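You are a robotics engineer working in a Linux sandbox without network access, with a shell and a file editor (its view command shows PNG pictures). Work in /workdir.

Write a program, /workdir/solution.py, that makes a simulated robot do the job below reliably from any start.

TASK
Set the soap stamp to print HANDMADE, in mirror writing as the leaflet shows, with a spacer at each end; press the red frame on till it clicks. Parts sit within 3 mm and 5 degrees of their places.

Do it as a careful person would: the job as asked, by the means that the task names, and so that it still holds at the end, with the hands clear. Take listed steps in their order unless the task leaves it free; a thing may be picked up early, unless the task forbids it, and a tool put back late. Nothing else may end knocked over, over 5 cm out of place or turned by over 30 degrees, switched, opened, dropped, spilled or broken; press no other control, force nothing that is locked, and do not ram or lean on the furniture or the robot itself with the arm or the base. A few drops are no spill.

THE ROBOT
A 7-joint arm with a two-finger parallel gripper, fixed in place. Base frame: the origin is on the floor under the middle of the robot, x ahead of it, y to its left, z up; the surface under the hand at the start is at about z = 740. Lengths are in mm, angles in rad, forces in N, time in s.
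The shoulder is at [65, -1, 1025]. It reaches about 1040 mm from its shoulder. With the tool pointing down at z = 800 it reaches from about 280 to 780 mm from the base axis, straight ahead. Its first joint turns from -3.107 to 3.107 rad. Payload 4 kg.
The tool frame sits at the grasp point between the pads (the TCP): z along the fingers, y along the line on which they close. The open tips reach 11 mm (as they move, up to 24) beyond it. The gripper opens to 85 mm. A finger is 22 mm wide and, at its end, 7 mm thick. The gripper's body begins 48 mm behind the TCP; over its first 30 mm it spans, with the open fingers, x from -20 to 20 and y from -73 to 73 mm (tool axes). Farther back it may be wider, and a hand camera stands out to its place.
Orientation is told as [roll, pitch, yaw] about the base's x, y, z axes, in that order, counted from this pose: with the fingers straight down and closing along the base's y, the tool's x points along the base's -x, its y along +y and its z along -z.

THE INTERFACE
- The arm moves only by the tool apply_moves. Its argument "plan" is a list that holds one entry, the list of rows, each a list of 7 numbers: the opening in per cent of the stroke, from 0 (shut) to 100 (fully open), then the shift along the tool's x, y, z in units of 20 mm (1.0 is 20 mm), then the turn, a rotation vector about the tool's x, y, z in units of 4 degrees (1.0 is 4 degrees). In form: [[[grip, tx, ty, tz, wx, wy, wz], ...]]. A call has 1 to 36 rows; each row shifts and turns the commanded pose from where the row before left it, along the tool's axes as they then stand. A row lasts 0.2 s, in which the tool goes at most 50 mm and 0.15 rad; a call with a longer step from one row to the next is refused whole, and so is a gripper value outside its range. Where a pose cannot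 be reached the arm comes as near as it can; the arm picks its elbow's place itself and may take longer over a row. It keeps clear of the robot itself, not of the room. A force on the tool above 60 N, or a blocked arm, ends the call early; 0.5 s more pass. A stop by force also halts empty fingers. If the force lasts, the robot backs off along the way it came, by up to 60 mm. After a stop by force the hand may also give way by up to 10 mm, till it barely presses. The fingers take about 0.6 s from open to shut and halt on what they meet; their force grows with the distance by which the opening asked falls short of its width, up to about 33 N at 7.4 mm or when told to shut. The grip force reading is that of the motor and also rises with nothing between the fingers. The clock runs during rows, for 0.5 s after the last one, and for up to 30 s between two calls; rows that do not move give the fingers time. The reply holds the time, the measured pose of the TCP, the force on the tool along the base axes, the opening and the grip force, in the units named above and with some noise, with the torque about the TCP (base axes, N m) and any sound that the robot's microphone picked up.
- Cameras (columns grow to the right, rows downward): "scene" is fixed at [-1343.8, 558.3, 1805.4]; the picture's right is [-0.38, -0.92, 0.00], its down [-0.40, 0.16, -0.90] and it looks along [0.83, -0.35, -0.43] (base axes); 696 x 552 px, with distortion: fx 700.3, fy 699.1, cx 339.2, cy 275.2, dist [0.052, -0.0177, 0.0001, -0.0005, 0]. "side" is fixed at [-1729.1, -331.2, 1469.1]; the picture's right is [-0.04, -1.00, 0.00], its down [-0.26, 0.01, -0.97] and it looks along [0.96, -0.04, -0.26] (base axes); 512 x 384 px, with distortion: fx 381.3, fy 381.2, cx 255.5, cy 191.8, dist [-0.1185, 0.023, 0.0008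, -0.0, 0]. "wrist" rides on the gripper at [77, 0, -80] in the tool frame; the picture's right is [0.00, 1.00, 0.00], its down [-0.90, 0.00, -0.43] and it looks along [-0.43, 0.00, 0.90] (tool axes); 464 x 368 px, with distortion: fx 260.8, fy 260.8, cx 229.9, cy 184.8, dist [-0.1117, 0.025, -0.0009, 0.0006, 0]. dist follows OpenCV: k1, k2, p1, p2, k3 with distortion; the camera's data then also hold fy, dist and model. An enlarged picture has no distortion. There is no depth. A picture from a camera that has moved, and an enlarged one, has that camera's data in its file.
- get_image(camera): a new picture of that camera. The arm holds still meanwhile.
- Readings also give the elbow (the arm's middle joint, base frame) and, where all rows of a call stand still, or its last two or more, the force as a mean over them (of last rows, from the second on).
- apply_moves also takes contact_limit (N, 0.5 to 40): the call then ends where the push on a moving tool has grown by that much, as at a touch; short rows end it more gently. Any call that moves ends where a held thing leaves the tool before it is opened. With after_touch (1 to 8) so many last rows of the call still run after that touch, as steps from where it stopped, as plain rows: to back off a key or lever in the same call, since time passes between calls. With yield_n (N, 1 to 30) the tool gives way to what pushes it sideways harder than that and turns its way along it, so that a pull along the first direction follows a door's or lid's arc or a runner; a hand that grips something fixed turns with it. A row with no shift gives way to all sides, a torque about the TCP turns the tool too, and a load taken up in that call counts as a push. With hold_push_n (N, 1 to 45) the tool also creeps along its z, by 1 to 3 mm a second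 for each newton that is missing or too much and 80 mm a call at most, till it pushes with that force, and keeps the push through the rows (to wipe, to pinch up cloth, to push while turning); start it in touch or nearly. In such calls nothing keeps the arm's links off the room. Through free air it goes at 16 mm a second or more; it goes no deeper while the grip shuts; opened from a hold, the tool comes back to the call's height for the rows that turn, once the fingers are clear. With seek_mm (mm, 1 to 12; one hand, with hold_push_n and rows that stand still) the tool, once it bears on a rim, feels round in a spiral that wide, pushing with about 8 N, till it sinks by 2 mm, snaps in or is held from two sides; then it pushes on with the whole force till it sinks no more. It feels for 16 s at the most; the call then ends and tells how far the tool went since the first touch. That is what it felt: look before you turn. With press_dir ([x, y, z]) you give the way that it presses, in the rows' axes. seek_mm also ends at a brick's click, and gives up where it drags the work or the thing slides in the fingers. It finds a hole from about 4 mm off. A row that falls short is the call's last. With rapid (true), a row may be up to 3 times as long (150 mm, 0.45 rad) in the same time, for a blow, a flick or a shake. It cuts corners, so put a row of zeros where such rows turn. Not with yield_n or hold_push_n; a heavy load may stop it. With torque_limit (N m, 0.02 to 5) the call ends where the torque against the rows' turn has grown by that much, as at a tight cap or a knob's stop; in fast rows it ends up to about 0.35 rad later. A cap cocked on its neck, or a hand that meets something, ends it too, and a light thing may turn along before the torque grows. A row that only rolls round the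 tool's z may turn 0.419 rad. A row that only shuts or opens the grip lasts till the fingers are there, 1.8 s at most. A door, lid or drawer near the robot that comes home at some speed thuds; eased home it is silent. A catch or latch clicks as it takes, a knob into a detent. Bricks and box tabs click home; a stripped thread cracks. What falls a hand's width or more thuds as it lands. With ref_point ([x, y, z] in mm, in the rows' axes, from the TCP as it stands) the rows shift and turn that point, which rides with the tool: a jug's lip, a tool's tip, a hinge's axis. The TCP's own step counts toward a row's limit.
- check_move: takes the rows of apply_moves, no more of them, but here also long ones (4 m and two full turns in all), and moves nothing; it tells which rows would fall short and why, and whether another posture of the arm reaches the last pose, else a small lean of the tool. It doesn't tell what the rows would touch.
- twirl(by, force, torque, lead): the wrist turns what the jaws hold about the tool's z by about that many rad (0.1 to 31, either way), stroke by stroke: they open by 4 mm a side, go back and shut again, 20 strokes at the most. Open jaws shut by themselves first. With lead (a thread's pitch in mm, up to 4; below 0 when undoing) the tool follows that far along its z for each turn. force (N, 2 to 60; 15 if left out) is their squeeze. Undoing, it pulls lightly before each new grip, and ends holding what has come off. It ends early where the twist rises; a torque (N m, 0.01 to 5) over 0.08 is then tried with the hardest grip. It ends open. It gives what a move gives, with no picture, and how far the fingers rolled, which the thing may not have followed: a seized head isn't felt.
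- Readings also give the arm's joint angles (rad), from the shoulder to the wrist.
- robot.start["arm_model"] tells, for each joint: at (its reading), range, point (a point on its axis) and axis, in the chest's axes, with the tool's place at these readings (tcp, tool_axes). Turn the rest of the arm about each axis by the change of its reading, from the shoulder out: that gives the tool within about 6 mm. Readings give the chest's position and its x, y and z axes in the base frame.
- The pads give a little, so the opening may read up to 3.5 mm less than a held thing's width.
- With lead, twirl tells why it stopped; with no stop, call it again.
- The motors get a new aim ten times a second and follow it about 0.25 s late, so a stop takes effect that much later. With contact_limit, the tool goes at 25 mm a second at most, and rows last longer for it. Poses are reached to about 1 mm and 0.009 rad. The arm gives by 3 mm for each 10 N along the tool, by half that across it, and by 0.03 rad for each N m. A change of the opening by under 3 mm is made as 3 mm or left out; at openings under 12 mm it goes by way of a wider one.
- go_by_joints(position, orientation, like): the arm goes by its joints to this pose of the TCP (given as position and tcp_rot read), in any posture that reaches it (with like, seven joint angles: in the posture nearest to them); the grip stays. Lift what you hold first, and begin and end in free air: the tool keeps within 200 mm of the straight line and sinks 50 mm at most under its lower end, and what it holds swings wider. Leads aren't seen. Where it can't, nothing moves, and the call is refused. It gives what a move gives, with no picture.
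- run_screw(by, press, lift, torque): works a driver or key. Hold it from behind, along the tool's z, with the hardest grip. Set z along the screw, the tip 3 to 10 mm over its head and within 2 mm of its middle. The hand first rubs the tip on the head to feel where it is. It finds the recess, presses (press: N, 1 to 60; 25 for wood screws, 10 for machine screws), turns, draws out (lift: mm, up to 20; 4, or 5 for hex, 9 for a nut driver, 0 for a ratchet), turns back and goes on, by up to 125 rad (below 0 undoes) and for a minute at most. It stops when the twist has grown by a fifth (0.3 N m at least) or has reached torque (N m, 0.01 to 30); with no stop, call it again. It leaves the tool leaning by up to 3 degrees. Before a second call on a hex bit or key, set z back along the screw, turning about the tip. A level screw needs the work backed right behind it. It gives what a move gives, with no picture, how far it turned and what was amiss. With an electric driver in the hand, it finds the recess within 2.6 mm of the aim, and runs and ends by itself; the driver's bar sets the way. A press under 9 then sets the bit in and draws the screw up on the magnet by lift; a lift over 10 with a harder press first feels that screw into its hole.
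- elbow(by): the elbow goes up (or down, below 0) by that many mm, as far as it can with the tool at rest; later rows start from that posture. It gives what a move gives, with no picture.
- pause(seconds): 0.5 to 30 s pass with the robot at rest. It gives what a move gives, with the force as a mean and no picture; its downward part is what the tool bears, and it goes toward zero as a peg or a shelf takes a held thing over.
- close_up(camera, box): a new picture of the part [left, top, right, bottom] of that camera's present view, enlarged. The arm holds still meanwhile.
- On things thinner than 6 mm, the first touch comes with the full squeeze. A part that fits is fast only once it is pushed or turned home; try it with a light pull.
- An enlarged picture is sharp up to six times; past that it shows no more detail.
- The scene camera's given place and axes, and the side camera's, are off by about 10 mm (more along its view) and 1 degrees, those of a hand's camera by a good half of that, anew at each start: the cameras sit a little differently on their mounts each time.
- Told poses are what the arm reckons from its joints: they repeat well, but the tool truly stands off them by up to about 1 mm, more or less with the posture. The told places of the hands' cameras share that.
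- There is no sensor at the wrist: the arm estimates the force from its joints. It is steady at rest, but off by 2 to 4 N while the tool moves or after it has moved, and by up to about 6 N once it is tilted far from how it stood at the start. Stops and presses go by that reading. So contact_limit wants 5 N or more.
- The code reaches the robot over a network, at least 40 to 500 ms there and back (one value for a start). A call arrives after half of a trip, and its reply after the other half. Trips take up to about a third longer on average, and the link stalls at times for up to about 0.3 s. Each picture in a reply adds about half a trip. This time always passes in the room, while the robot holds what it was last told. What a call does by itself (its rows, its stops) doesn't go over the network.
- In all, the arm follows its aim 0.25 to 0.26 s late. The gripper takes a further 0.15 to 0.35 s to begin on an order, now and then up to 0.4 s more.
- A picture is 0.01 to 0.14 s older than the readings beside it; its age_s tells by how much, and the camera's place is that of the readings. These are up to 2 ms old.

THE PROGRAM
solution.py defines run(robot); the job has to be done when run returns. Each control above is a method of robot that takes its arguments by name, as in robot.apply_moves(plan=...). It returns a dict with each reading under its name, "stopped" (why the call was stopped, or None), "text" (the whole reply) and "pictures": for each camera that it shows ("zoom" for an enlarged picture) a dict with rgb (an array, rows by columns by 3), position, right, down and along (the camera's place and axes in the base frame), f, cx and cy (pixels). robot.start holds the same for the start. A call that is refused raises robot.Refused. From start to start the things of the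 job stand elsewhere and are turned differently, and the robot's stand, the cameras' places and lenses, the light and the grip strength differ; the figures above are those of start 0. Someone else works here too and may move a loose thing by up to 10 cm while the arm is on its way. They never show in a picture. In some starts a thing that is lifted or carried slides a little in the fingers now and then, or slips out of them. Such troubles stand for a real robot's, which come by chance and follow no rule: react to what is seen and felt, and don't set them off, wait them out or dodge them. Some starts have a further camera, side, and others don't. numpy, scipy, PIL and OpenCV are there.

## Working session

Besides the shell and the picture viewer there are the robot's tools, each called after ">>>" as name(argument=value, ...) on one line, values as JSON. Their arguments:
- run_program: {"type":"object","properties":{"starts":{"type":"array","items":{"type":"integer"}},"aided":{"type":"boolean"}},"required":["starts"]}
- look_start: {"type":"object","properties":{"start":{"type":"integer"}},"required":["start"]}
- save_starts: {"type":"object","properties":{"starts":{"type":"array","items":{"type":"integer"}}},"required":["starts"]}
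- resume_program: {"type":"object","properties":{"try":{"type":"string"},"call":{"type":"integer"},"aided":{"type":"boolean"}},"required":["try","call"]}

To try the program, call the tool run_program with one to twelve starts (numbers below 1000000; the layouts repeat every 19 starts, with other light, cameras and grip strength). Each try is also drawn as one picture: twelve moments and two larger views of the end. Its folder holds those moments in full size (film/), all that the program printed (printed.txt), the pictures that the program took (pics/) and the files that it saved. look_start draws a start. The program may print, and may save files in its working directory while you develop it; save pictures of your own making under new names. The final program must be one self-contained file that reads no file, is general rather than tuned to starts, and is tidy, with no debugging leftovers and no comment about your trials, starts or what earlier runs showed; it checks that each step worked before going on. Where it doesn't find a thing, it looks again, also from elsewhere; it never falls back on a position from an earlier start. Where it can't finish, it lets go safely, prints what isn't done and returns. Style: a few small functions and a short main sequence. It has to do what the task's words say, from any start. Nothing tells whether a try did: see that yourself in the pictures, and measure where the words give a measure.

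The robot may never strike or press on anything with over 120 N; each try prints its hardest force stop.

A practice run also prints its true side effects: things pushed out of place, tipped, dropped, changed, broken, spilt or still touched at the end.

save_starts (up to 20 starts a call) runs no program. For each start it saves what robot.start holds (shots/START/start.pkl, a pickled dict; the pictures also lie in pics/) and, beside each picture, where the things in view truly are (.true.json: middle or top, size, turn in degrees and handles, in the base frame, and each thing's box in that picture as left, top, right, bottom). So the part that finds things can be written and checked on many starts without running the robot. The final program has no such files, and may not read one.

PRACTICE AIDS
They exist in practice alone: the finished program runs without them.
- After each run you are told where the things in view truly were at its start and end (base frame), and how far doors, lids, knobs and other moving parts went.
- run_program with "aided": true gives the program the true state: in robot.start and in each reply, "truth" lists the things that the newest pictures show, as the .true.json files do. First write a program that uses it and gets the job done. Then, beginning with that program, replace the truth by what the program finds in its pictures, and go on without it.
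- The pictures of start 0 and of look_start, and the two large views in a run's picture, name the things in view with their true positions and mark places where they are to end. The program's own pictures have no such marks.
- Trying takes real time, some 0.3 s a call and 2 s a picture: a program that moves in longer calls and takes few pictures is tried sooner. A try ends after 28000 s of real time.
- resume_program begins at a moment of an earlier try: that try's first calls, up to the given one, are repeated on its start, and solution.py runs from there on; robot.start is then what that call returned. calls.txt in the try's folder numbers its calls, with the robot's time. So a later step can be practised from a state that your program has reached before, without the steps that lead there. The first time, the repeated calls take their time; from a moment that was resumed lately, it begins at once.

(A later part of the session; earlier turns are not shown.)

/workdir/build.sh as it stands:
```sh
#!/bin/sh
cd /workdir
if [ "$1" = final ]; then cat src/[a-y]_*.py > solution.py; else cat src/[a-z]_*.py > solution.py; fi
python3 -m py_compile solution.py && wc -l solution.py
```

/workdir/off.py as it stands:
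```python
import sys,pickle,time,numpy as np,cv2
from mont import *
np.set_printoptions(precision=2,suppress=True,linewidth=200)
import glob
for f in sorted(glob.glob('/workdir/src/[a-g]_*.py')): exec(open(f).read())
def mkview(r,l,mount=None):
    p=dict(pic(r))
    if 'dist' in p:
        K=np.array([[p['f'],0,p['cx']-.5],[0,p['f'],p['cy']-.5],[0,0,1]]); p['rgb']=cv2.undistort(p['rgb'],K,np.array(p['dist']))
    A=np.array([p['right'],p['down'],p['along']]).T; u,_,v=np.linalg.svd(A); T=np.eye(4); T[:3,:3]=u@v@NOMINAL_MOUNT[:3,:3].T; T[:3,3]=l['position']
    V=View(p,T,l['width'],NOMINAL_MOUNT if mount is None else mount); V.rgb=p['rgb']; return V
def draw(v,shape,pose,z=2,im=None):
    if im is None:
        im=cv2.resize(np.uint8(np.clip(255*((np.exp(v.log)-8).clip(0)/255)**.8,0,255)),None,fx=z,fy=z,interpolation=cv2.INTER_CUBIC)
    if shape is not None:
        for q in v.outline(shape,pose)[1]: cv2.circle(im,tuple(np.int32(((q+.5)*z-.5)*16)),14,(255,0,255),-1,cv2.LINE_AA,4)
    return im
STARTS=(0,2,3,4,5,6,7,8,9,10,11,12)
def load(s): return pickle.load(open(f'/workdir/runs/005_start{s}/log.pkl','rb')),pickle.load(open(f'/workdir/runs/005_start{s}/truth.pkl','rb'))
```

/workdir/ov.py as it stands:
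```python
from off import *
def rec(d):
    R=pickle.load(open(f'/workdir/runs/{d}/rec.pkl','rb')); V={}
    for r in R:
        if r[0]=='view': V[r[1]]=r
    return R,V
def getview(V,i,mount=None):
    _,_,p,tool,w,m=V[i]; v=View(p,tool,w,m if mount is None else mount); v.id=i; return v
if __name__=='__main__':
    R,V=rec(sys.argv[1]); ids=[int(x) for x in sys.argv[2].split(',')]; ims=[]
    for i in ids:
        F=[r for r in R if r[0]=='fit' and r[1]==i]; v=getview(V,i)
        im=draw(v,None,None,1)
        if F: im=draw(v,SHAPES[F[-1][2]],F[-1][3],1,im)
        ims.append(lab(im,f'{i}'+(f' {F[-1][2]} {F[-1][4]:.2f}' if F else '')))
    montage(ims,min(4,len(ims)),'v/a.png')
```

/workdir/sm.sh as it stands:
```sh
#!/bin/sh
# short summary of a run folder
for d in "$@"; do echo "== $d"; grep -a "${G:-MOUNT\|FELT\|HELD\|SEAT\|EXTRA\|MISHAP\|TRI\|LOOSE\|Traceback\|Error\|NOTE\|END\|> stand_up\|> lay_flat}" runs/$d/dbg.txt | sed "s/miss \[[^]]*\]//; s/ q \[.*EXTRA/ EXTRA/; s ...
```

>>> resume_program(try="019_start13", call=627, aided=true)

```text
start 13: the program ran to its end; ended at 1227 s after 74 calls; force stops 0; side effects: none; picture: runs/020_start13/film.png
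truly, at the start (base frame, mm): steel stamp block middle [517.0, 452.0, 755.0], turned 95.0 degrees; letter e block middle [695.0, 278.0, 756.0], turned -52.0 degrees; letter d block middle [652.0, 245.0, 756.0], turned -52.0 degrees; letter a block middle [703.0, 179.0, 756.0], turned -52.0 degrees; letter m block middle [643.0, 345.0, 756.0], turned -52.0 degrees; letter d block middle [746.0, 212.0, 756.0], turned -52.0 degrees; letter n block middle [601.0, 312.0, 756.0], turned -52.0 degrees; letter a block middle [720.0, 245.0, 756.0], turned -52.0 degrees; letter h block middle [678.0, 212.0, 756.0], turned -52.0 degrees; blank spacer middle [324.0, 583.0, 755.0], turned -44.0 degrees; blank spacer middle [368.0, 541.0, 755.0], turned -44.0 degrees; red keeper frame middle [384.0, 602.0, 749.0], turned -44.0 degrees; letter t block middle [626.0, 278.0, 756.0], turned -52.0 degrees; type tray middle [673.0, 262.0, 745.0], turned -52.0 degrees; letter l block middle [669.0, 311.0, 756.0], turned -52.0 degrees
truly, at the end (base frame, mm): steel stamp block middle [517.0, 453.0, 755.0], turned 95.0 degrees; letter e block middle [514.0, 495.0, 766.0], turned -85.0 degrees; letter d block middle [515.0, 483.0, 766.0], turned -85.0 degrees; letter a block middle [520.0, 424.0, 766.0], turned -85.0 degrees; letter m block middle [517.0, 460.0, 766.0], turned -85.0 degrees; letter d block middle [517.0, 448.0, 766.0], turned -85.0 degrees; letter n block middle [519.0, 436.0, 766.0], turned -85.0 degrees; letter a block middle [516.0, 471.0, 766.0], turned -85.0 degrees; letter h block middle [521.0, 412.0, 766.0], turned -85.0 degrees; blank spacer middle [522.0, 400.0, 765.0], turned -86.0 degrees; blank spacer middle [513.0, 507.0, 765.0], turned -85.0 degrees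; red keeper frame middle [517.0, 453.0, 769.0], turned -85.0 degrees; letter t block middle [626.0, 278.0, 756.0], turned -52.0 degrees; letter l block middle [669.0, 311.0, 756.0], turned -52.0 degrees; frame tray middle [367.0, 584.0, 745.0], turned -44.0 degrees; type tray middle [673.0, 262.0, 745.0], turned -52.0 degrees
took 14.3 [([554.0, 451.0, 781.0], 51)]
Trying again: something is in the way of a part
tidy [([383.0, 601.0, 749.0], 0)]
took 40.0 [([383.0, 601.0, 791.0], 0)]
```

```bash
cd /workdir && ./build.sh
```

```text
1228 solution.py
```

>>> run_program(starts=[19,21,23,25,27,29,31,33], aided=true)

```text
start 19: the program ran to its end; ended at 567 s after 370 calls; force stops 0; side effects: none; picture: runs/021_start19/film.png
truly, at the start (base frame, mm): steel stamp block middle [389.0, 411.0, 755.0], turned 54.0 degrees; letter e block middle [568.0, 228.0, 756.0], turned -34.0 degrees; letter d block middle [538.0, 183.0, 756.0], turned -34.0 degrees; letter a block middle [608.0, 136.0, 756.0], turned -34.0 degrees; letter m block middle [499.0, 274.0, 756.0], turned -34.0 degrees; letter d block middle [638.0, 181.0, 756.0], turned -34.0 degrees; letter n block middle [469.0, 230.0, 756.0], turned -34.0 degrees; letter a block middle [603.0, 204.0, 756.0], turned -34.0 degrees; letter h block middle [573.0, 159.0, 756.0], turned -34.0 degrees; blank spacer middle [167.0, 492.0, 755.0], turned -50.0 degrees; blank spacer middle [206.0, 446.0, 755.0], turned -50.0 degrees; red keeper frame middle [228.0, 505.0, 749.0], turned -50.0 degrees; letter t block middle [503.0, 206.0, 756.0], turned -34.0 degrees; letter l block middle [534.0, 251.0, 756.0], turned -34.0 degrees; type tray middle [553.0, 205.0, 745.0], turned -34.0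 degrees; wing nut middle [750.0, 114.0, 758.0], turned -135.0 degrees
truly, at the end (base frame, mm): steel stamp block middle [389.0, 411.0, 755.0], turned 54.0 degrees; letter e block middle [415.0, 445.0, 766.0], turned -126.0 degrees; letter d block middle [407.0, 436.0, 766.0], turned -126.0 degrees; letter a block middle [373.0, 388.0, 766.0], turned -126.0 degrees; letter m block middle [393.0, 417.0, 766.0], turned -126.0 degrees; letter d block middle [387.0, 407.0, 766.0], turned -126.0 degrees; letter n block middle [380.0, 398.0, 766.0], turned -126.0 degrees; letter a block middle [401.0, 426.0, 766.0], turned -126.0 degrees; letter h block middle [366.0, 378.0, 766.0], turned -126.0 degrees; blank spacer middle [358.0, 367.0, 765.0], turned -127.0 degrees; blank spacer middle [421.0, 455.0, 765.0], turned -126.0 degrees; red keeper frame middle [389.0, 411.0, 769.0], turned -126.0 degrees; frame tray middle [209.0, 489.0, 745.0], turned -50.0 degrees; leaflet middle [558.0, 587.0, 873.0], turned -38.0 degrees; letter l block middle [534.0, 251.0, 756.0], turned -34.0 degrees; letter t block middle [503.0, 206.0, 756.0], turned -34.0 degrees

start 21: the program ran to its end; ended at 689 s after 448 calls; force stops 0; side effects: none; picture: runs/021_start21/film.png
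truly, at the start (base frame, mm): steel stamp block middle [486.0, 402.0, 755.0], turned 48.0 degrees; letter e block middle [660.0, 253.0, 756.0], turned -45.0 degrees; letter d block middle [622.0, 215.0, 756.0], turned -45.0 degrees; letter a block middle [682.0, 156.0, 756.0], turned -45.0 degrees; letter m block middle [601.0, 313.0, 756.0], turned -45.0 degrees; letter d block middle [720.0, 194.0, 756.0], turned -45.0 degrees; letter n block middle [563.0, 274.0, 756.0], turned -45.0 degrees; letter a block middle [690.0, 223.0, 756.0], turned -45.0 degrees; letter h block middle [652.0, 185.0, 756.0], turned -45.0 degrees; blank spacer middle [257.0, 534.0, 755.0], turned -50.0 degrees; blank spacer middle [295.0, 487.0, 755.0], turned -50.0 degrees; red keeper frame middle [318.0, 546.0, 749.0], turned -50.0 degrees; letter t block middle [593.0, 245.0, 756.0], turned -45.0 degrees; letter l block middle [631.0, 283.0, 756.0], turned -45.0 degrees; type tray middle [641.0, 234.0, 745.0], turned -45.0 degrees; frame tray middle [299.0, 530.0, 745.0], turned -50.0 degrees
truly, at the end (base frame, mm): steel stamp block middle [487.0, 403.0, 755.0], turned 48.0 degrees; letter e block middle [515.0, 435.0, 766.0], turned -132.0 degrees; letter d block middle [507.0, 426.0, 766.0], turned -132.0 degrees; letter a block middle [467.0, 382.0, 766.0], turned -132.0 degrees; letter m block middle [491.0, 408.0, 766.0], turned -132.0 degrees; letter d block middle [484.0, 399.0, 766.0], turned -132.0 degrees; letter n block middle [476.0, 390.0, 766.0], turned -132.0 degrees; letter a block middle [499.0, 417.0, 766.0], turned -132.0 degrees; letter h block middle [460.0, 373.0, 766.0], turned -132.0 degrees; blank spacer middle [450.0, 362.0, 765.0], turned -132.0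 degrees; blank spacer middle [523.0, 443.0, 765.0], turned -132.0 degrees; red keeper frame middle [487.0, 403.0, 769.0], turned -131.0 degrees; letter l block middle [631.0, 283.0, 756.0], turned -45.0 degrees; letter t block middle [593.0, 245.0, 756.0], turned -45.0 degrees; frame tray middle [301.0, 532.0, 745.0], turned -50.0 degrees; type tray middle [641.0, 234.0, 745.0], turned -45.0 degrees
Trying again: the fingers missed a part
Trying again: a part slipped out of the fingers

start 23: the program ran to its end; ended at 621 s after 395 calls; force stops 0; side effects: none; picture: runs/021_start23/film.png
truly, at the start (base frame, mm): steel stamp block middle [441.0, 374.0, 755.0], turned -125.0 degrees; letter e block middle [621.0, 130.0, 756.0], turned -54.0 degrees; letter d block middle [577.0, 98.0, 756.0], turned -54.0 degrees; letter a block middle [626.0, 30.0, 756.0], turned -54.0 degrees; letter m block middle [572.0, 198.0, 756.0], turned -54.0 degrees; letter d block middle [670.0, 61.0, 756.0], turned -54.0 degrees; letter n block middle [528.0, 167.0, 756.0], turned -54.0 degrees; letter a block middle [645.0, 95.0, 756.0], turned -54.0 degrees; letter h block middle [601.0, 64.0, 756.0], turned -54.0 degrees; blank spacer middle [211.0, 477.0, 755.0], turned -35.0 degrees; blank spacer middle [260.0, 442.0, 755.0], turned -35.0 degrees; red keeper frame middle [267.0, 504.0, 749.0], turned -35.0 degrees; letter t block middle [553.0, 132.0, 756.0], turned -54.0 degrees; letter l block middle [597.0, 164.0, 756.0], turned -54.0 degrees; type tray middle [599.0, 114.0, 745.0], turned -54.0 degrees
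truly, at the end (base frame, mm): steel stamp block middle [441.0, 374.0, 755.0], turned -125.0 degrees; letter e block middle [466.0, 409.0, 766.0], turned -125.0 degrees; letter d block middle [459.0, 400.0, 766.0], turned -125.0 degrees; letter a block middle [426.0, 351.0, 766.0], turned -125.0 degrees; letter m block middle [446.0, 380.0, 766.0], turned -125.0 degrees; letter d block middle [439.0, 371.0, 766.0], turned -125.0 degrees; letter n block middle [432.0, 361.0, 766.0], turned -125.0 degrees; letter a block middle [453.0, 390.0, 766.0], turned -125.0 degrees; letter h block middle [418.0, 342.0, 766.0], turned -125.0 degrees; blank spacer middle [410.0, 330.0, 765.0], turned -125.0 degrees; blank spacer middle [473.0, 419.0, 765.0], turned -125.0 degrees; red keeper frame middle [441.0, 374.0, 769.0], turned -125.0 degrees; leaflet middle [617.0, 553.0, 873.0], turned -41.0 degrees; frame tray middle [253.0, 484.0, 745.0], turned -35.0 degrees; letter l block middle [597.0, 164.0, 756.0], turned -54.0 degrees; letter t block middle [553.0, 133.0, 756.0], turned -54.0 degrees
Trying again: a part slipped out of the fingers

start 25: the program ran to its end; ended at 538 s after 371 calls; force stops 0; side effects: none; picture: runs/021_start25/film.png
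truly, at the start (base frame, mm): steel stamp block middle [438.0, 405.0, 755.0], turned 64.0 degrees; letter e block middle [589.0, 256.0, 756.0], turned -37.0 degrees; letter d block middle [556.0, 213.0, 756.0], turned -37.0 degrees; letter a block middle [623.0, 162.0, 756.0], turned -37.0 degrees; letter m block middle [522.0, 307.0, 756.0], turned -37.0 degrees; letter d block middle [656.0, 205.0, 756.0], turned -37.0 degrees; letter n block middle [490.0, 264.0, 756.0], turned -37.0 degrees; letter a block middle [623.0, 230.0, 756.0], turned -37.0 degrees; letter h block middle [590.0, 187.0, 756.0], turned -37.0 degrees; blank spacer middle [196.0, 551.0, 755.0], turned -62.0 degrees; blank spacer middle [224.0, 498.0, 755.0], turned -62.0 degrees; red keeper frame middle [258.0, 551.0, 749.0], turned -62.0 degrees; letter t block middle [523.0, 238.0, 756.0], turned -37.0 degrees; letter l block middle [556.0, 281.0, 756.0], turned -37.0 degrees; type tray middle [573.0, 234.0, 745.0], turned -37.0 degrees; frame tray middle [236.0, 539.0, 745.0], turned -62.0 degrees
truly, at the end (base frame, mm): steel stamp block middle [439.0, 405.0, 755.0], turned 64.0 degrees; letter e block middle [457.0, 443.0, 766.0], turned -116.0 degrees; letter d block middle [453.0, 432.0, 766.0], turned -116.0 degrees; letter a block middle [427.0, 379.0, 766.0], turned -116.0 degrees; letter m block middle [442.0, 411.0, 766.0], turned -116.0 degrees; letter d block middle [437.0, 400.0, 766.0], turned -116.0 degrees; letter n block middle [432.0, 390.0, 766.0], turned -116.0 degrees; letter a block middle [447.0, 422.0, 766.0], turned -116.0 degrees; letter h block middle [421.0, 368.0, 766.0], turned -116.0 degrees; blank spacer middle [415.0, 356.0, 765.0], turned -116.0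 degrees; blank spacer middle [463.0, 454.0, 765.0], turned -116.0 degrees; red keeper frame middle [439.0, 405.0, 769.0], turned -116.0 degrees; letter l block middle [556.0, 281.0, 756.0], turned -37.0 degrees; letter t block middle [523.0, 238.0, 756.0], turned -37.0 degrees; type tray middle [573.0, 234.0, 745.0], turned -37.0 degrees; leaflet middle [585.0, 634.0, 873.0], turned -57.0 degrees

start 27: the program ran to its end; ended at 512 s after 368 calls; force stops 0; side effects: none; picture: runs/021_start27/film.png
truly, at the start (base frame, mm): steel stamp block middle [455.0, 543.0, 755.0], turned -166.0 degrees; letter e block middle [623.0, 343.0, 756.0], turned -51.0 degrees; letter d block middle [581.0, 308.0, 756.0], turned -51.0 degrees; letter a block middle [634.0, 243.0, 756.0], turned -51.0 degrees; letter m block middle [570.0, 408.0, 756.0], turned -51.0 degrees; letter d block middle [676.0, 278.0, 756.0], turned -51.0 degrees; letter n block middle [528.0, 374.0, 756.0], turned -51.0 degrees; letter a block middle [649.0, 310.0, 756.0], turned -51.0 degrees; letter h block middle [607.0, 276.0, 756.0], turned -51.0 degrees; blank spacer middle [248.0, 663.0, 755.0], turned -30.0 degrees; blank spacer middle [300.0, 632.0, 755.0], turned -30.0 degrees; red keeper frame middle [302.0, 695.0, 749.0], turned -30.0 degrees; letter t block middle [554.0, 341.0, 756.0], turned -51.0 degrees; type tray middle [602.0, 326.0, 745.0], turned -51.0 degrees; letter l block middle [596.0, 375.0, 756.0], turned -51.0 degrees; wing nut middle [821.0, 255.0, 758.0], turned -135.0 degrees
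truly, at the end (base frame, mm): steel stamp block middle [455.0, 543.0, 755.0], turned -166.0 degrees; letter e block middle [414.0, 532.0, 766.0], turned 14.0 degrees; letter d block middle [425.0, 535.0, 766.0], turned 14.0 degrees; letter a block middle [483.0, 550.0, 766.0], turned 14.0 degrees; letter m block middle [448.0, 541.0, 766.0], turned 14.0 degrees; letter d block middle [459.0, 545.0, 766.0], turned 14.0 degrees; letter n block middle [471.0, 547.0, 766.0], turned 14.0 degrees; letter a block middle [437.0, 539.0, 766.0], turned 14.0 degrees; letter h block middle [494.0, 553.0, 766.0], turned 14.0 degrees; blank spacer middle [507.0, 557.0, 765.0], turned 15.0 degrees; blank spacer middle [402.0, 530.0, 765.0], turned 14.0 degrees; red keeper frame middle [455.0, 543.0, 769.0], turned 14.0 degrees; letter t block middle [554.0, 341.0, 756.0], turned -51.0 degrees; type tray middle [602.0, 326.0, 745.0], turned -51.0 degrees; letter l block middle [596.0, 375.0, 756.0], turned -51.0 degrees; wing nut middle [821.0, 255.0, 758.0], turned -135.0 degrees

start 29: the program ran to its end; ended at 1797 s after 871 calls; force stops 0; side effects: none; picture: runs/021_start29/film.png
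truly, at the start (base frame, mm): steel stamp block middle [443.0, 397.0, 755.0], turned -123.0 degrees; letter e block middle [618.0, 207.0, 756.0], turned -50.0 degrees; letter d block middle [577.0, 172.0, 756.0], turned -50.0 degrees; letter a block middle [631.0, 108.0, 756.0], turned -50.0 degrees; letter m block middle [564.0, 271.0, 756.0], turned -50.0 degrees; letter d block middle [672.0, 142.0, 756.0], turned -50.0 degrees; letter n block middle [523.0, 236.0, 756.0], turned -50.0 degrees; letter a block middle [645.0, 175.0, 756.0], turned -50.0 degrees; letter h block middle [604.0, 140.0, 756.0], turned -50.0 degrees; blank spacer middle [261.0, 515.0, 755.0], turned -47.0 degrees; blank spacer middle [302.0, 471.0, 755.0], turned -47.0 degrees; red keeper frame middle [321.0, 531.0, 749.0], turned -47.0 degrees; frame tray middle [303.0, 514.0, 745.0], turned -47.0 degrees; washcloth middle [112.0, 702.0, 761.0], its own corners [[184.0, 695.0, 743.0], [80.0, 676.0, 743.0], [-19.0, 733.0, 749.0], [197.0, 793.0, 745.0]], 40% lying open
truly, at the end (base frame, mm): steel stamp block middle [449.0, 395.0, 755.0], turned -120.0 degrees; letter e block middle [470.0, 432.0, 766.0], turned -120.0 degrees; letter d block middle [464.0, 421.0, 766.0], turned -120.0 degrees; letter a block middle [434.0, 369.0, 766.0], turned -120.0 degrees; letter m block middle [452.0, 401.0, 766.0], turned -120.0 degrees; letter d block middle [446.0, 391.0, 766.0], turned -120.0 degrees; letter n block middle [440.0, 380.0, 766.0], turned -120.0 degrees; letter a block middle [458.0, 411.0, 766.0], turned -120.0 degrees; letter h block middle [428.0, 359.0, 766.0], turned -120.0 degrees; blank spacer middle [422.0, 349.0, 765.0], turned -120.0 degrees; blank spacer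 middle [476.0, 442.0, 765.0], turned -120.0 degrees; red keeper frame middle [449.0, 395.0, 769.0], turned -120.0 degrees; frame tray middle [303.0, 514.0, 745.0], turned -47.0 degrees; letter l block middle [591.0, 239.0, 756.0], turned -50.0 degrees; letter t block middle [550.0, 204.0, 756.0], turned -50.0 degrees; leaflet middle [616.0, 604.0, 873.0], turned -43.0 degrees
Trying again: a part slipped out of the fingers
Trying again: the fingers missed a part
Trying again: something is in the fingers' way
Trying again: something is in the fingers' way
Trying again: the fingers missed a part
Trying again: something is in the fingers' way
Trying again: something is in the fingers' way
Trying again: something is in the fingers' way
Trying again: something is in the fingers' way
Trying again: something is in the fingers' way
Trying again: something is in the fingers' way
Trying again: the fingers missed a part
Trying again: something is in the fingers' way
Trying again: the fingers missed a part
Trying again: something is in the fingers' way
Trying again: something is in the fingers' way

start 31: the program ran to its end; ended at 508 s after 370 calls; force stops 0; side effects: none; picture: runs/021_start31/film.png
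truly, at the start (base frame, mm): steel stamp block middle [459.0, 481.0, 755.0], turned -173.0 degrees; letter e block middle [653.0, 315.0, 756.0], turned -50.0 degrees; letter d block middle [612.0, 280.0, 756.0], turned -50.0 degrees; letter a block middle [666.0, 216.0, 756.0], turned -50.0 degrees; letter m block middle [599.0, 379.0, 756.0], turned -50.0 degrees; letter d block middle [708.0, 251.0, 756.0], turned -50.0 degrees; letter n block middle [558.0, 344.0, 756.0], turned -50.0 degrees; letter a block middle [680.0, 283.0, 756.0], turned -50.0 degrees; letter h block middle [639.0, 248.0, 756.0], turned -50.0 degrees; blank spacer middle [279.0, 629.0, 755.0], turned -16.0 degrees; blank spacer middle [337.0, 612.0, 755.0], turned -16.0 degrees; red keeper frame middle [323.0, 673.0, 749.0], turned -16.0 degrees; letter t block middle [585.0, 312.0, 756.0], turned -50.0 degrees; type tray middle [633.0, 298.0, 745.0], turned -50.0 degrees; letter l block middle [626.0, 347.0, 756.0], turned -50.0 degrees
truly, at the end (base frame, mm): steel stamp block middle [459.0, 481.0, 755.0], turned -173.0 degrees; letter e block middle [418.0, 476.0, 766.0], turned 7.0 degrees; letter d block middle [430.0, 477.0, 766.0], turned 7.0 degrees; letter a block middle [488.0, 484.0, 766.0], turned 7.0 degrees; letter m block middle [453.0, 480.0, 766.0], turned 7.0 degrees; letter d block middle [465.0, 481.0, 766.0], turned 7.0 degrees; letter n block middle [477.0, 483.0, 766.0], turned 7.0 degrees; letter a block middle [441.0, 478.0, 766.0], turned 7.0 degrees; letter h block middle [500.0, 486.0, 766.0], turned 7.0 degrees; blank spacer middle [514.0, 487.0, 765.0], turned 7.0 degrees; blank spacer middle [406.0, 475.0, 765.0], turned 7.0 degrees; red keeper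 frame middle [459.0, 481.0, 769.0], turned 7.0 degrees; letter t block middle [585.0, 312.0, 756.0], turned -50.0 degrees; letter l block middle [626.0, 347.0, 756.0], turned -50.0 degrees; frame tray middle [316.0, 649.0, 745.0], turned -16.0 degrees; type tray middle [633.0, 298.0, 745.0], turned -50.0 degrees

start 33: the program ran to its end; ended at 582 s after 368 calls; force stops 0; side effects: none; picture: runs/021_start33/film.png
truly, at the start (base frame, mm): steel stamp block middle [417.0, 472.0, 755.0], turned -134.0 degrees; letter e block middle [564.0, 283.0, 756.0], turned -45.0 degrees; letter d block middle [526.0, 244.0, 756.0], turned -45.0 degrees; letter a block middle [585.0, 185.0, 756.0], turned -45.0 degrees; letter m block middle [505.0, 342.0, 756.0], turned -45.0 degrees; letter d block middle [623.0, 223.0, 756.0], turned -45.0 degrees; letter n block middle [466.0, 304.0, 756.0], turned -45.0 degrees; letter a block middle [594.0, 253.0, 756.0], turned -45.0 degrees; letter h block middle [555.0, 215.0, 756.0], turned -45.0 degrees; blank spacer middle [188.0, 652.0, 755.0], turned -59.0 degrees; blank spacer middle [219.0, 601.0, 755.0], turned -59.0 degrees; red keeper frame middle [251.0, 655.0, 749.0], turned -59.0 degrees; letter t block middle [496.0, 274.0, 756.0], turned -45.0 degrees; frame tray middle [229.0, 642.0, 745.0], turned -59.0 degrees; letter l block middle [534.0, 312.0, 756.0], turned -45.0 degrees; type tray middle [545.0, 263.0, 745.0], turned -45.0 degrees
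truly, at the end (base frame, mm): steel stamp block middle [419.0, 473.0, 755.0], turned -134.0 degrees; letter e block middle [448.0, 504.0, 766.0], turned -134.0 degrees; letter d block middle [440.0, 495.0, 766.0], turned -134.0 degrees; letter a block middle [399.0, 453.0, 766.0], turned -134.0 degrees; letter m block middle [424.0, 478.0, 766.0], turned -134.0 degrees; letter d block middle [415.0, 470.0, 766.0], turned -134.0 degrees; letter n block middle [407.0, 461.0, 766.0], turned -134.0 degrees; letter a block middle [432.0, 487.0, 766.0], turned -134.0 degrees; letter h block middle [391.0, 444.0, 766.0], turned -134.0 degrees; blank spacer middle [382.0, 435.0, 765.0], turned -134.0 degrees; blank spacer middle [457.0, 512.0, 765.0], turned -134.0 degrees; red keeper frame middle [419.0, 473.0, 769.0], turned -134.0 degrees; letter l block middle [534.0, 312.0, 756.0], turned -45.0 degrees; letter t block middle [496.0, 274.0, 756.0], turned -45.0 degrees; leaflet middle [631.0, 637.0, 873.0], turned -30.0 degrees; type tray middle [545.0, 263.0, 745.0], turned -45.0 degrees
```

```bash
cd /workdir; W=140 G='SEAT.*False\|EXTRA.*left\|MISHAP\|TRI\|Traceback\|Error\|END\|> stand_up\|> make_room\|> lay_flat' ./sm.sh 021_start21 021_start23; W=140 G='SEAT.*False\|EXTRA.*left\|MISHAP\|TRI\|Traceback\|Error\|END\|> make_room\|> lay_flat' ./sm.sh 021_start29
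```

```text
== 021_start21
[334] TRI [328, 330, 332, 334] [317.98 545.92 754.28] tilt 0 score 0.97
[344] MISHAP take the fingers missed a part [317.9 546.6 801.2]
[354] TRI [348, 350, 352, 354] [301.71 522.89 754.14] tilt 1 score 0.97
[354] > lay_flat [301.63 522.83 743.14 -0.52 0.2 -56.82] 1.00 real 534
[392] TRI [386, 388, 390, 392] [314.57 543.11 754.38] tilt 1 score 0.97
[402] move 4 [314.5 543.7 811.1] F [-0.4, -1.7, 1.7] w 28.9 t 609.5 EXTRA ['stopped in row 4: the held thing left the tool; the commande']
[403] MISHAP fit_frame a part slipped out of the fingers [494.2 387. 812.3]
[413] TRI [407, 409, 411, 413] [316.18 544.87 754.81] tilt 1 score 0.97
[448] END real 677
== 021_start23
[114] move 4 [580.4 93.6 821.3] F [0.5, 0.1, -1.4] w 0.0 t 172.9 EXTRA ['stopped in row 4: the held thing left the tool; the commande']
[114] MISHAP take a part slipped out of the fingers [580.4 93.6 821.3]
[130] TRI [124, 126, 128, 130] [583.89 106.61 754.85] tilt 0 score 0.84
[361] TRI [355, 357, 359, 361] [267.15 505.22 753.62] tilt 1 score 0.97
[395] END real 636
== 021_start29
[336] TRI [330, 332, 334, 336] [321.79 531.23 754.19] tilt 0 score 0.97
[354] move 2 7 [440. 399. 806.] F [2.1, -2.5, -0.9] w 0.0 t 532.6 EXTRA ['stopped in row 2: the held thing left the tool; the commande']
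[354] MISHAP lower_onto a part slipped out of the fingers [440. 399. 806.]
[364] TRI [358, 360, 362, 364] [461.69 389.37 762.17] tilt 18 score 0.49
[373] TRI [367, 369, 371, 373] [485.04 367.23 734.09] tilt 57 score 0.36
[382] TRI [376, 378, 380, 382] [453.68 392.05 781.52] tilt 5 score 0.77
[382] > lay_flat [ 453.61 391.07 770.56 -3.44 -5.17 -121.57] 1.00 real 612
[391] MISHAP take the fingers missed a part [466.7 388.9 829.2]
[401] TRI [395, 397, 399, 401] [484.63 373.11 757.79] tilt 52 score 0.52
[410] TRI [404, 406, 408, 410] [482.57 365.94 726.96] tilt 73 score 0.41
[419] TRI [413, 415, 417, 419] [454.2 392.54 781.47] tilt 7 score 0.74
[419] > lay_flat [ 454.01 391.24 770.55 -5.07 -6.62 -122.23] -1.00 real 690
[424] MISHAP take something is in the fingers' way [442.9 403.2 802.6]
[434] TRI [428, 430, 432, 434] [485.39 371.91 756.41] tilt 52 score 0.53
[443] TRI [437, 439, 441, 443] [486.05 367.69 731.01] tilt 60 score 0.35
[452] TRI [446, 448, 450, 452] [453.75 391.33 779.88] tilt 7 score 0.71
[452] > lay_flat [ 453.62 389.94 768.97 -4.99 -7.29 -121.82] 1.00 real 783
[457] MISHAP take something is in the fingers' way [465.9 387. 804.1]
[467] TRI [461, 463, 465, 467] [484.73 373.44 757.62] tilt 52 score 0.53
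[476] TRI [470, 472, 474, 476] [485.11 371.53 727.7 ] tilt 73 score 0.41
[485] TRI [479, 481, 483, 485] [453.65 392.32 782.26] tilt 6 score 0.76
[485] > lay_flat [ 453.59 391.24 771.32 -3.69 -5.78 -121.88] -1.00 real 857
[494] MISHAP take the fingers missed a part [442.3 404.7 828.5]
[504] TRI [498, 500, 502, 504] [460.82 388.22 764.95] tilt 11 score 0.55
[513] TRI [507, 509, 511, 513] [485.94 367.91 731.4 ] tilt 56 score 0.34
[522] TRI [516, 518, 520, 522] [458.07 387.24 756.44] tilt 30 score 0.69
[522] > lay_flat [ 460.56 382.31 746.93 -1.63 -36.38 -118.1 ] 1.00 real 940
[526] MISHAP take something is in the fingers' way [457.2 402.9 806.9]
[536] TRI [530, 532, 534, 536] [486.83 374.95 756.09] tilt 52 score 0.52
[545] TRI [539, 541, 543, 545] [484.18 371.46 728.22] tilt 72 score 0.37
[554] TRI [548, 550, 552, 554] [459.56 386.79 756.77] tilt 27 score 0.69
[554] > lay_flat [ 461.09 382.06 746.96 -5.85 -32.2 -120.86] -1.00 real 1005
[558] MISHAP take something is in the fingers' way [441.4 416. 797.8]
[568] TRI [562, 564, 566, 568] [485.22 370.33 754.63] tilt 52 score 0.51
[577] TRI [571, 573, 575, 577] [485.3 368.8 734.97] tilt 58 score 0.37
[586] TRI [580, 582, 584, 586] [459.14 386.86 757.84] tilt 27 score 0.70
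[586] > lay_flat [ 460.7 382.16 748.01 -5.66 -32.11 -120.66] 1.00 real 1076
[590] MISHAP take something is in the fingers' way [463.5 401.9 807.8]
[600] TRI [594, 596, 598, 600] [482.72 373.19 759.11] tilt 52 score 0.54
[609] TRI [603, 605, 607, 609] [483.36 368.05 726.22] tilt 73 score 0.38
[618] TRI [612, 614, 616, 618] [459.61 386.93 757.61] tilt 24 score 0.74
[618] > lay_flat [ 461.58 382.82 747.59 -1.57 -29.75 -120.51] -1.00 real 1152
[622] MISHAP take something is in the fingers' way [439.2 412.6 798.2]
[632] TRI [626, 628, 630, 632] [484.82 371.6 755.8 ] tilt 52 score 0.54
[641] TRI [635, 637, 639, 641] [485.73 369.48 735.78] tilt 57 score 0.36
[650] TRI [644, 646, 648, 650] [453.68 392.54 781.39] tilt 8 score 0.73
[650] > lay_flat [ 453.5 391.07 770.49 -5.52 -7.67 -122.29] 1.00 real 1228
[655] MISHAP take something is in the fingers' way [466.6 388.6 803.9]
[665] TRI [659, 661, 663, 665] [485.63 373.08 756.14] tilt 52 score 0.53
[674] TRI [668, 670, 672, 674] [484.78 368.58 732.55] tilt 60 score 0.37
[683] TRI [677, 679, 681, 683] [475.46 379.1 754.58] tilt 82 score 0.75
[683] > lay_flat [466.07 384.63 753.05 -47.55 83.65 -95.91] 1.00 real 1311
[687] MISHAP take something is in the fingers' way [495.4 367.2 777.9]
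[697] TRI [691, 693, 695, 697] [461.08 389.26 761.9 ] tilt 19 score 0.51
[706] TRI [700, 702, 704, 706] [485.39 369.18 734.58] tilt 57 score 0.37
[715] TRI [709, 711, 713, 715] [475.27 378.65 758.4 ] tilt 76 score 0.66
[715] > lay_flat [ 466.1 384.07 755.67 -44.51 77.44 -100.07] -1.00 real 1388
[724] MISHAP take the fingers missed a part [492.8 368.8 812.3]
[734] TRI [728, 730, 732, 734] [482.02 374.7 756.44] tilt 52 score 0.52
[743] TRI [737, 739, 741, 743] [479.29 371.34 724.8 ] tilt 65 score 0.34
[752] TRI [746, 748, 750, 752] [473.82 380.16 754.74] tilt 77 score 0.75
[752] > lay_flat [464.58 385.59 752.25 -45.08 78.58 -99.15] 1.00 real 1489
[756] MISHAP take something is in the fingers' way [493.9 368. 776.2]
[766] TRI [760, 762, 764, 766] [481.8 376.67 757.75] tilt 52 score 0.52
[775] TRI [769, 771, 773, 775] [478.55 374.25 730.44] tilt 75 score 0.34
[784] TRI [778, 780, 782, 784] [472.67 380.39 756.45] tilt 78 score 0.72
[784] > lay_flat [463.37 385.8 754.14 -44.1 79.77 -96.8 ] -1.00 real 1569
[793] MISHAP take the fingers missed a part [489.7 369.2 811.8]
[803] TRI [797, 799, 801, 803] [448.65 394.96 775.57] tilt 1 score 0.95
[803] > lay_flat [ 448.54 395.07 764.57 -0.23 0.93 -120.5 ] 1.00 real 1603
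[808] MISHAP take something is in the fingers' way [461.4 388. 802.1]
[818] TRI [812, 814, 816, 818] [448.55 394.97 775.66] tilt 1 score 0.95
[818] > lay_flat [ 448.45 395.06 764.66 -0.21 0.8 -120.51] -1.00 real 1632
[823] MISHAP take something is in the fingers' way [436.4 402. 802.5]
[833] TRI [827, 829, 831, 833] [448.68 394.84 775.8 ] tilt 0 score 0.95
[871] END real 1724
```

```bash
cd /workdir && python3 ov.py 021_start29 358,360,362,364,376,378,380,382,797,799,801,803; python3 - <<'EOF'
import pickle,numpy as np
R=pickle.load(open('/workdir/runs/021_start29/rec.pkl','rb'))
for r in R:
    if r[0]=='truth' and r[1] in (348,351,358,395,428,498,530,677,709,778,797) and r[2]:
        print(r[1],[(t['name'][:5],t['centre'],t['yaw'],t['tilt'],t['foot_top_z']) for t in r[2] if 'keeper' in t['name'] or 'stamp' in t['name']])
EOF
sed -n '/^\[336\] < find_frame/,/^\[355\]/p' runs/021_start29/dbg.txt | sed 's/ q \[.*//; s/  */ /g' | cut -c1-150; sed -n '/^\[334\] < find_frame/,/^\[344\] MIS/p' runs/021_start21/dbg.txt | sed 's/ q \[.*//; s/  */ /g' | cut -c1-150
```

```text
348 [('steel', [443.0, 397.0, 755.0], -123.0, 0, [740.0, 771.0]), ('red k', [453.0, 384.0, 792.0], -123.0, 0, [787.0, 797.0])]
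358 [('steel', [454.0, 391.0, 755.0], -120.0, 0, [740.0, 771.0]), ('red k', [454.0, 391.0, 770.0], -120.0, 0, [765.0, 775.0])]
395 [('steel', [454.0, 391.0, 755.0], -120.0, 0, [740.0, 771.0]), ('red k', [455.0, 391.0, 770.0], -120.0, 0, [765.0, 775.0])]
428 [('steel', [454.0, 391.0, 755.0], -120.0, 0, [740.0, 771.0]), ('red k', [455.0, 391.0, 770.0], -120.0, 0, [765.0, 775.0])]
498 [('steel', [454.0, 391.0, 755.0], -120.0, 0, [740.0, 771.0]), ('red k', [454.0, 391.0, 770.0], -120.0, 0, [765.0, 775.0])]
530 [('steel', [454.0, 391.0, 755.0], -120.0, 0, [740.0, 771.0]), ('red k', [455.0, 391.0, 770.0], -120.0, 0, [765.0, 775.0])]
677 [('steel', [454.0, 391.0, 755.0], -120.0, 0, [740.0, 771.0]), ('red k', [455.0, 391.0, 770.0], -120.0, 0, [765.0, 775.0])]
709 [('steel', [454.0, 391.0, 755.0], -120.0, 0, [740.0, 771.0]), ('red k', [454.0, 391.0, 770.0], -120.0, 0, [765.0, 775.0])]
778 [('steel', [451.0, 393.0, 755.0], -121.0, 0, [740.0, 771.0]), ('red k', [451.0, 393.0, 770.0], -121.0, 0, [765.0, 775.0])]
797 [('steel', [449.0, 395.0, 755.0], -120.0, 0, [740.0, 771.0]), ('red k', [449.0, 395.0, 770.0], -120.0, 0, [765.0, 775.0])]
[336] < find_frame = [321.72 531.18 743.19 -0.38 0.2 -46.89]
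[336] > pick frame [321.72 531.18 743.19 -0.38 0.2 -46.89] real 516
[337] move 13 [345.7 505.5 853.7] miss [-0.07 -0.85 -0.03 -0.02 0.14 -0.08] F [1.0, -1.0, 1.3] w 51.3 t 510.2
[338] < settle (v338) frame [321.72 531.18 743.19 -0.38 0.2 -46.89] = ([321.71 530.97 743.18 -0.38 0.2 -46.82] 0.98)
[339] move 3 [322.3 531. 806.4] miss [-0.35 -0.01 0.28 -0.02 -0.03 -0.01] F [1.9, -1.3, 0.3] w 51.3 t 511.8
[340] < settle (v338 v340) frame [321.71 530.97 743.18 -0.38 0.2 -46.82] = ([321.67 530.85 743.51 -0.38 0.2 -46.79] 0.97)
[340] > take [ 321.82 530.97 769.01 -71.39 -165.02 0.58] [ 0. 0. 25.5 -0. -180. -0. ] 37.50 real 523
[341] move 7 7 [321.7 530.6 783.2] miss [-0.16 -0.48 -0.19 -0.02 -0.03 0.02] F [1.3, -0.5, 1.1] w 51.3 t 514.1
[342] move 13 7 [322.2 530.8 768.7] miss [-0.38 0.16 0.31 -0.02 -0.03 0.02] F [1.2, 0.3, -0.1] w 51.3 t 517.4
[343] move 4 [322.4 531. 768.8] miss [-0.37 0.45 0.21 -0.02 -0.03 0.02] F [1.6, 0.1, 0.8] w 51.3 t 518.9
[344] move 3 [322.4 531. 769.1] miss [-0.37 0.44 -0.09 -0.02 -0.03 0.02] F [1.6, 0.1, 0.8] w 40.0 t 521.0
[345] move 3 12 [322. 531. 776.7] miss [-0.1 0.16 0.31 -0.02 -0.03 0.02] F [1.7, -0.3, -1.1] w 40.0 t 522.3
[346] move 4 [322.1 530.8 810.9] miss [-0.31 0.09 -0. -0.02 -0.03 0.02] F [2.4, -1.0, 0.1] w 40.0 t 523.7
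[347] move 11 [453.8 383.8 812.3] miss [ 0.01 0.36 0.6 0.11 -0. -0.19] F [1.5, -0.3, -1.2] w 40.0 t 526.6
[349] move 3 [426.9 401.7 812.8] miss [ 0.48 0.06 0.1 0.11 -0. -0.3 ] F [1.3, -1.8, 0.7] w 40.0 t 528.1
[350] < settle (v348 v350) stamp [ 443.29 397.7 763.4 -0. -0. -122.8 ] = ([ 443.24 397.43 763.4 -0. -0. -122.8 ] 0.93)
[351] move 2 [443.6 397.9 809.5] miss [ 0.59 0.05 0.4 0.11 -0. -0.3 ] F [0.4, -2.1, -0.5] w 40.0 t 529.4
[352] HELD frame [ 0.14 0.08 -1.95 0. -1.16 -0.54] 0.84 at [-0.47 0.1 18.65]
[353] move 2 [442.8 396.5 808.7] miss [-0.61 0.21 0.14 0.23 -0.19 0.24] F [0.8, -1.8, -0.2] w 40.0 t 530.9
[354] move 2 7 [440. 399. 806.] miss [ 0.17 -3.54 -0.15 0.41 -0.13 0.07] F [2.1, -2.5, -0.9] w 0.0 t 532.6
[354] MISHAP lower_onto a part slipped out of the fingers [440. 399. 806.]
[354] > tidy_up real 545
[355] move 8 [439.6 399.2 884. ] miss [-0.03 -0.45 -0.6 -0.11 0. 0. ] F [1.0, -0.7, -0.3] w 0.0 t 534.8
[334] < find_frame = [317.91 545.86 743.28 -0.42 0.19 -50.33]
[334] > pick frame [317.91 545.86 743.28 -0.42 0.19 -50.33] real 495
[335] move 13 [340.8 520.1 854.8] miss [ 0.54 0.3 -1.02 0.35 0.01 -0.14] F [-1.8, 0.3, 3.2] w 51.3 t 494.2
[336] < settle (v336) frame [317.91 545.86 743.28 -0.42 0.19 -50.33] = ([317.59 546.16 743.28 -0.42 0.19 -50.3 ] 0.97)
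[337] move 3 [318. 546.3 806.4] miss [-0.16 -0.09 0.37 0.12 0.12 -0.11] F [-0.9, 0.5, 1.4] w 51.3 t 495.7
[338] < settle (v336 v338) frame [317.59 546.16 743.28 -0.42 0.19 -50.3 ] = ([317.64 546.13 743.73 -0.42 0.19 -50.32] 0.95)
[338] > take [ 317.79 546.26 769.23 -76.44 -162.76 0.64] [ 0. 0. 25.5 -0. -180. -0. ] 37.50 real 502
[339] move 7 7 [317.5 546.4 783.1] miss [ 0.29 -0.23 0.13 0.12 0.12 -0.13] F [-1.0, -1.1, 1.9] w 51.3 t 498.1
[340] move 13 7 [317.9 546.6 773.8] miss [ 0.19 0.27 -4.58 0.24 0.12 -0.13] F [0.1, -0.2, 2.9] w 51.7 t 501.4
[341] move 4 [318.1 546.9 773.6] miss [ 0.29 0.61 -4.38 0.47 0.12 -0.13] F [-0.5, -1.6, 9.5] w 52.0 t 502.8
[342] move 3 [318.9 549. 777.3] miss [ 1.4 2.54 -8.09 -0.45 0.3 -0.13] F [-1.5, -1.0, 13.4] w 0.0 t 504.8
[343] move 3 [318.8 549. 776.8] miss [ 1.46 2.47 -7.59 -0.33 0.3 -0.13] F [-0.2, -0.2, 2.2] w 51.7 t 507.3
[344] move 5 [317.9 546.6 801.2] miss [ 0.19 0.05 0.03 0.01 0.12 -0.13] F [-0.3, -0.2, 1.2] w 51.7 t 508.9
[344] MISHAP take the fingers missed a part [317.9 546.6 801.2]
```

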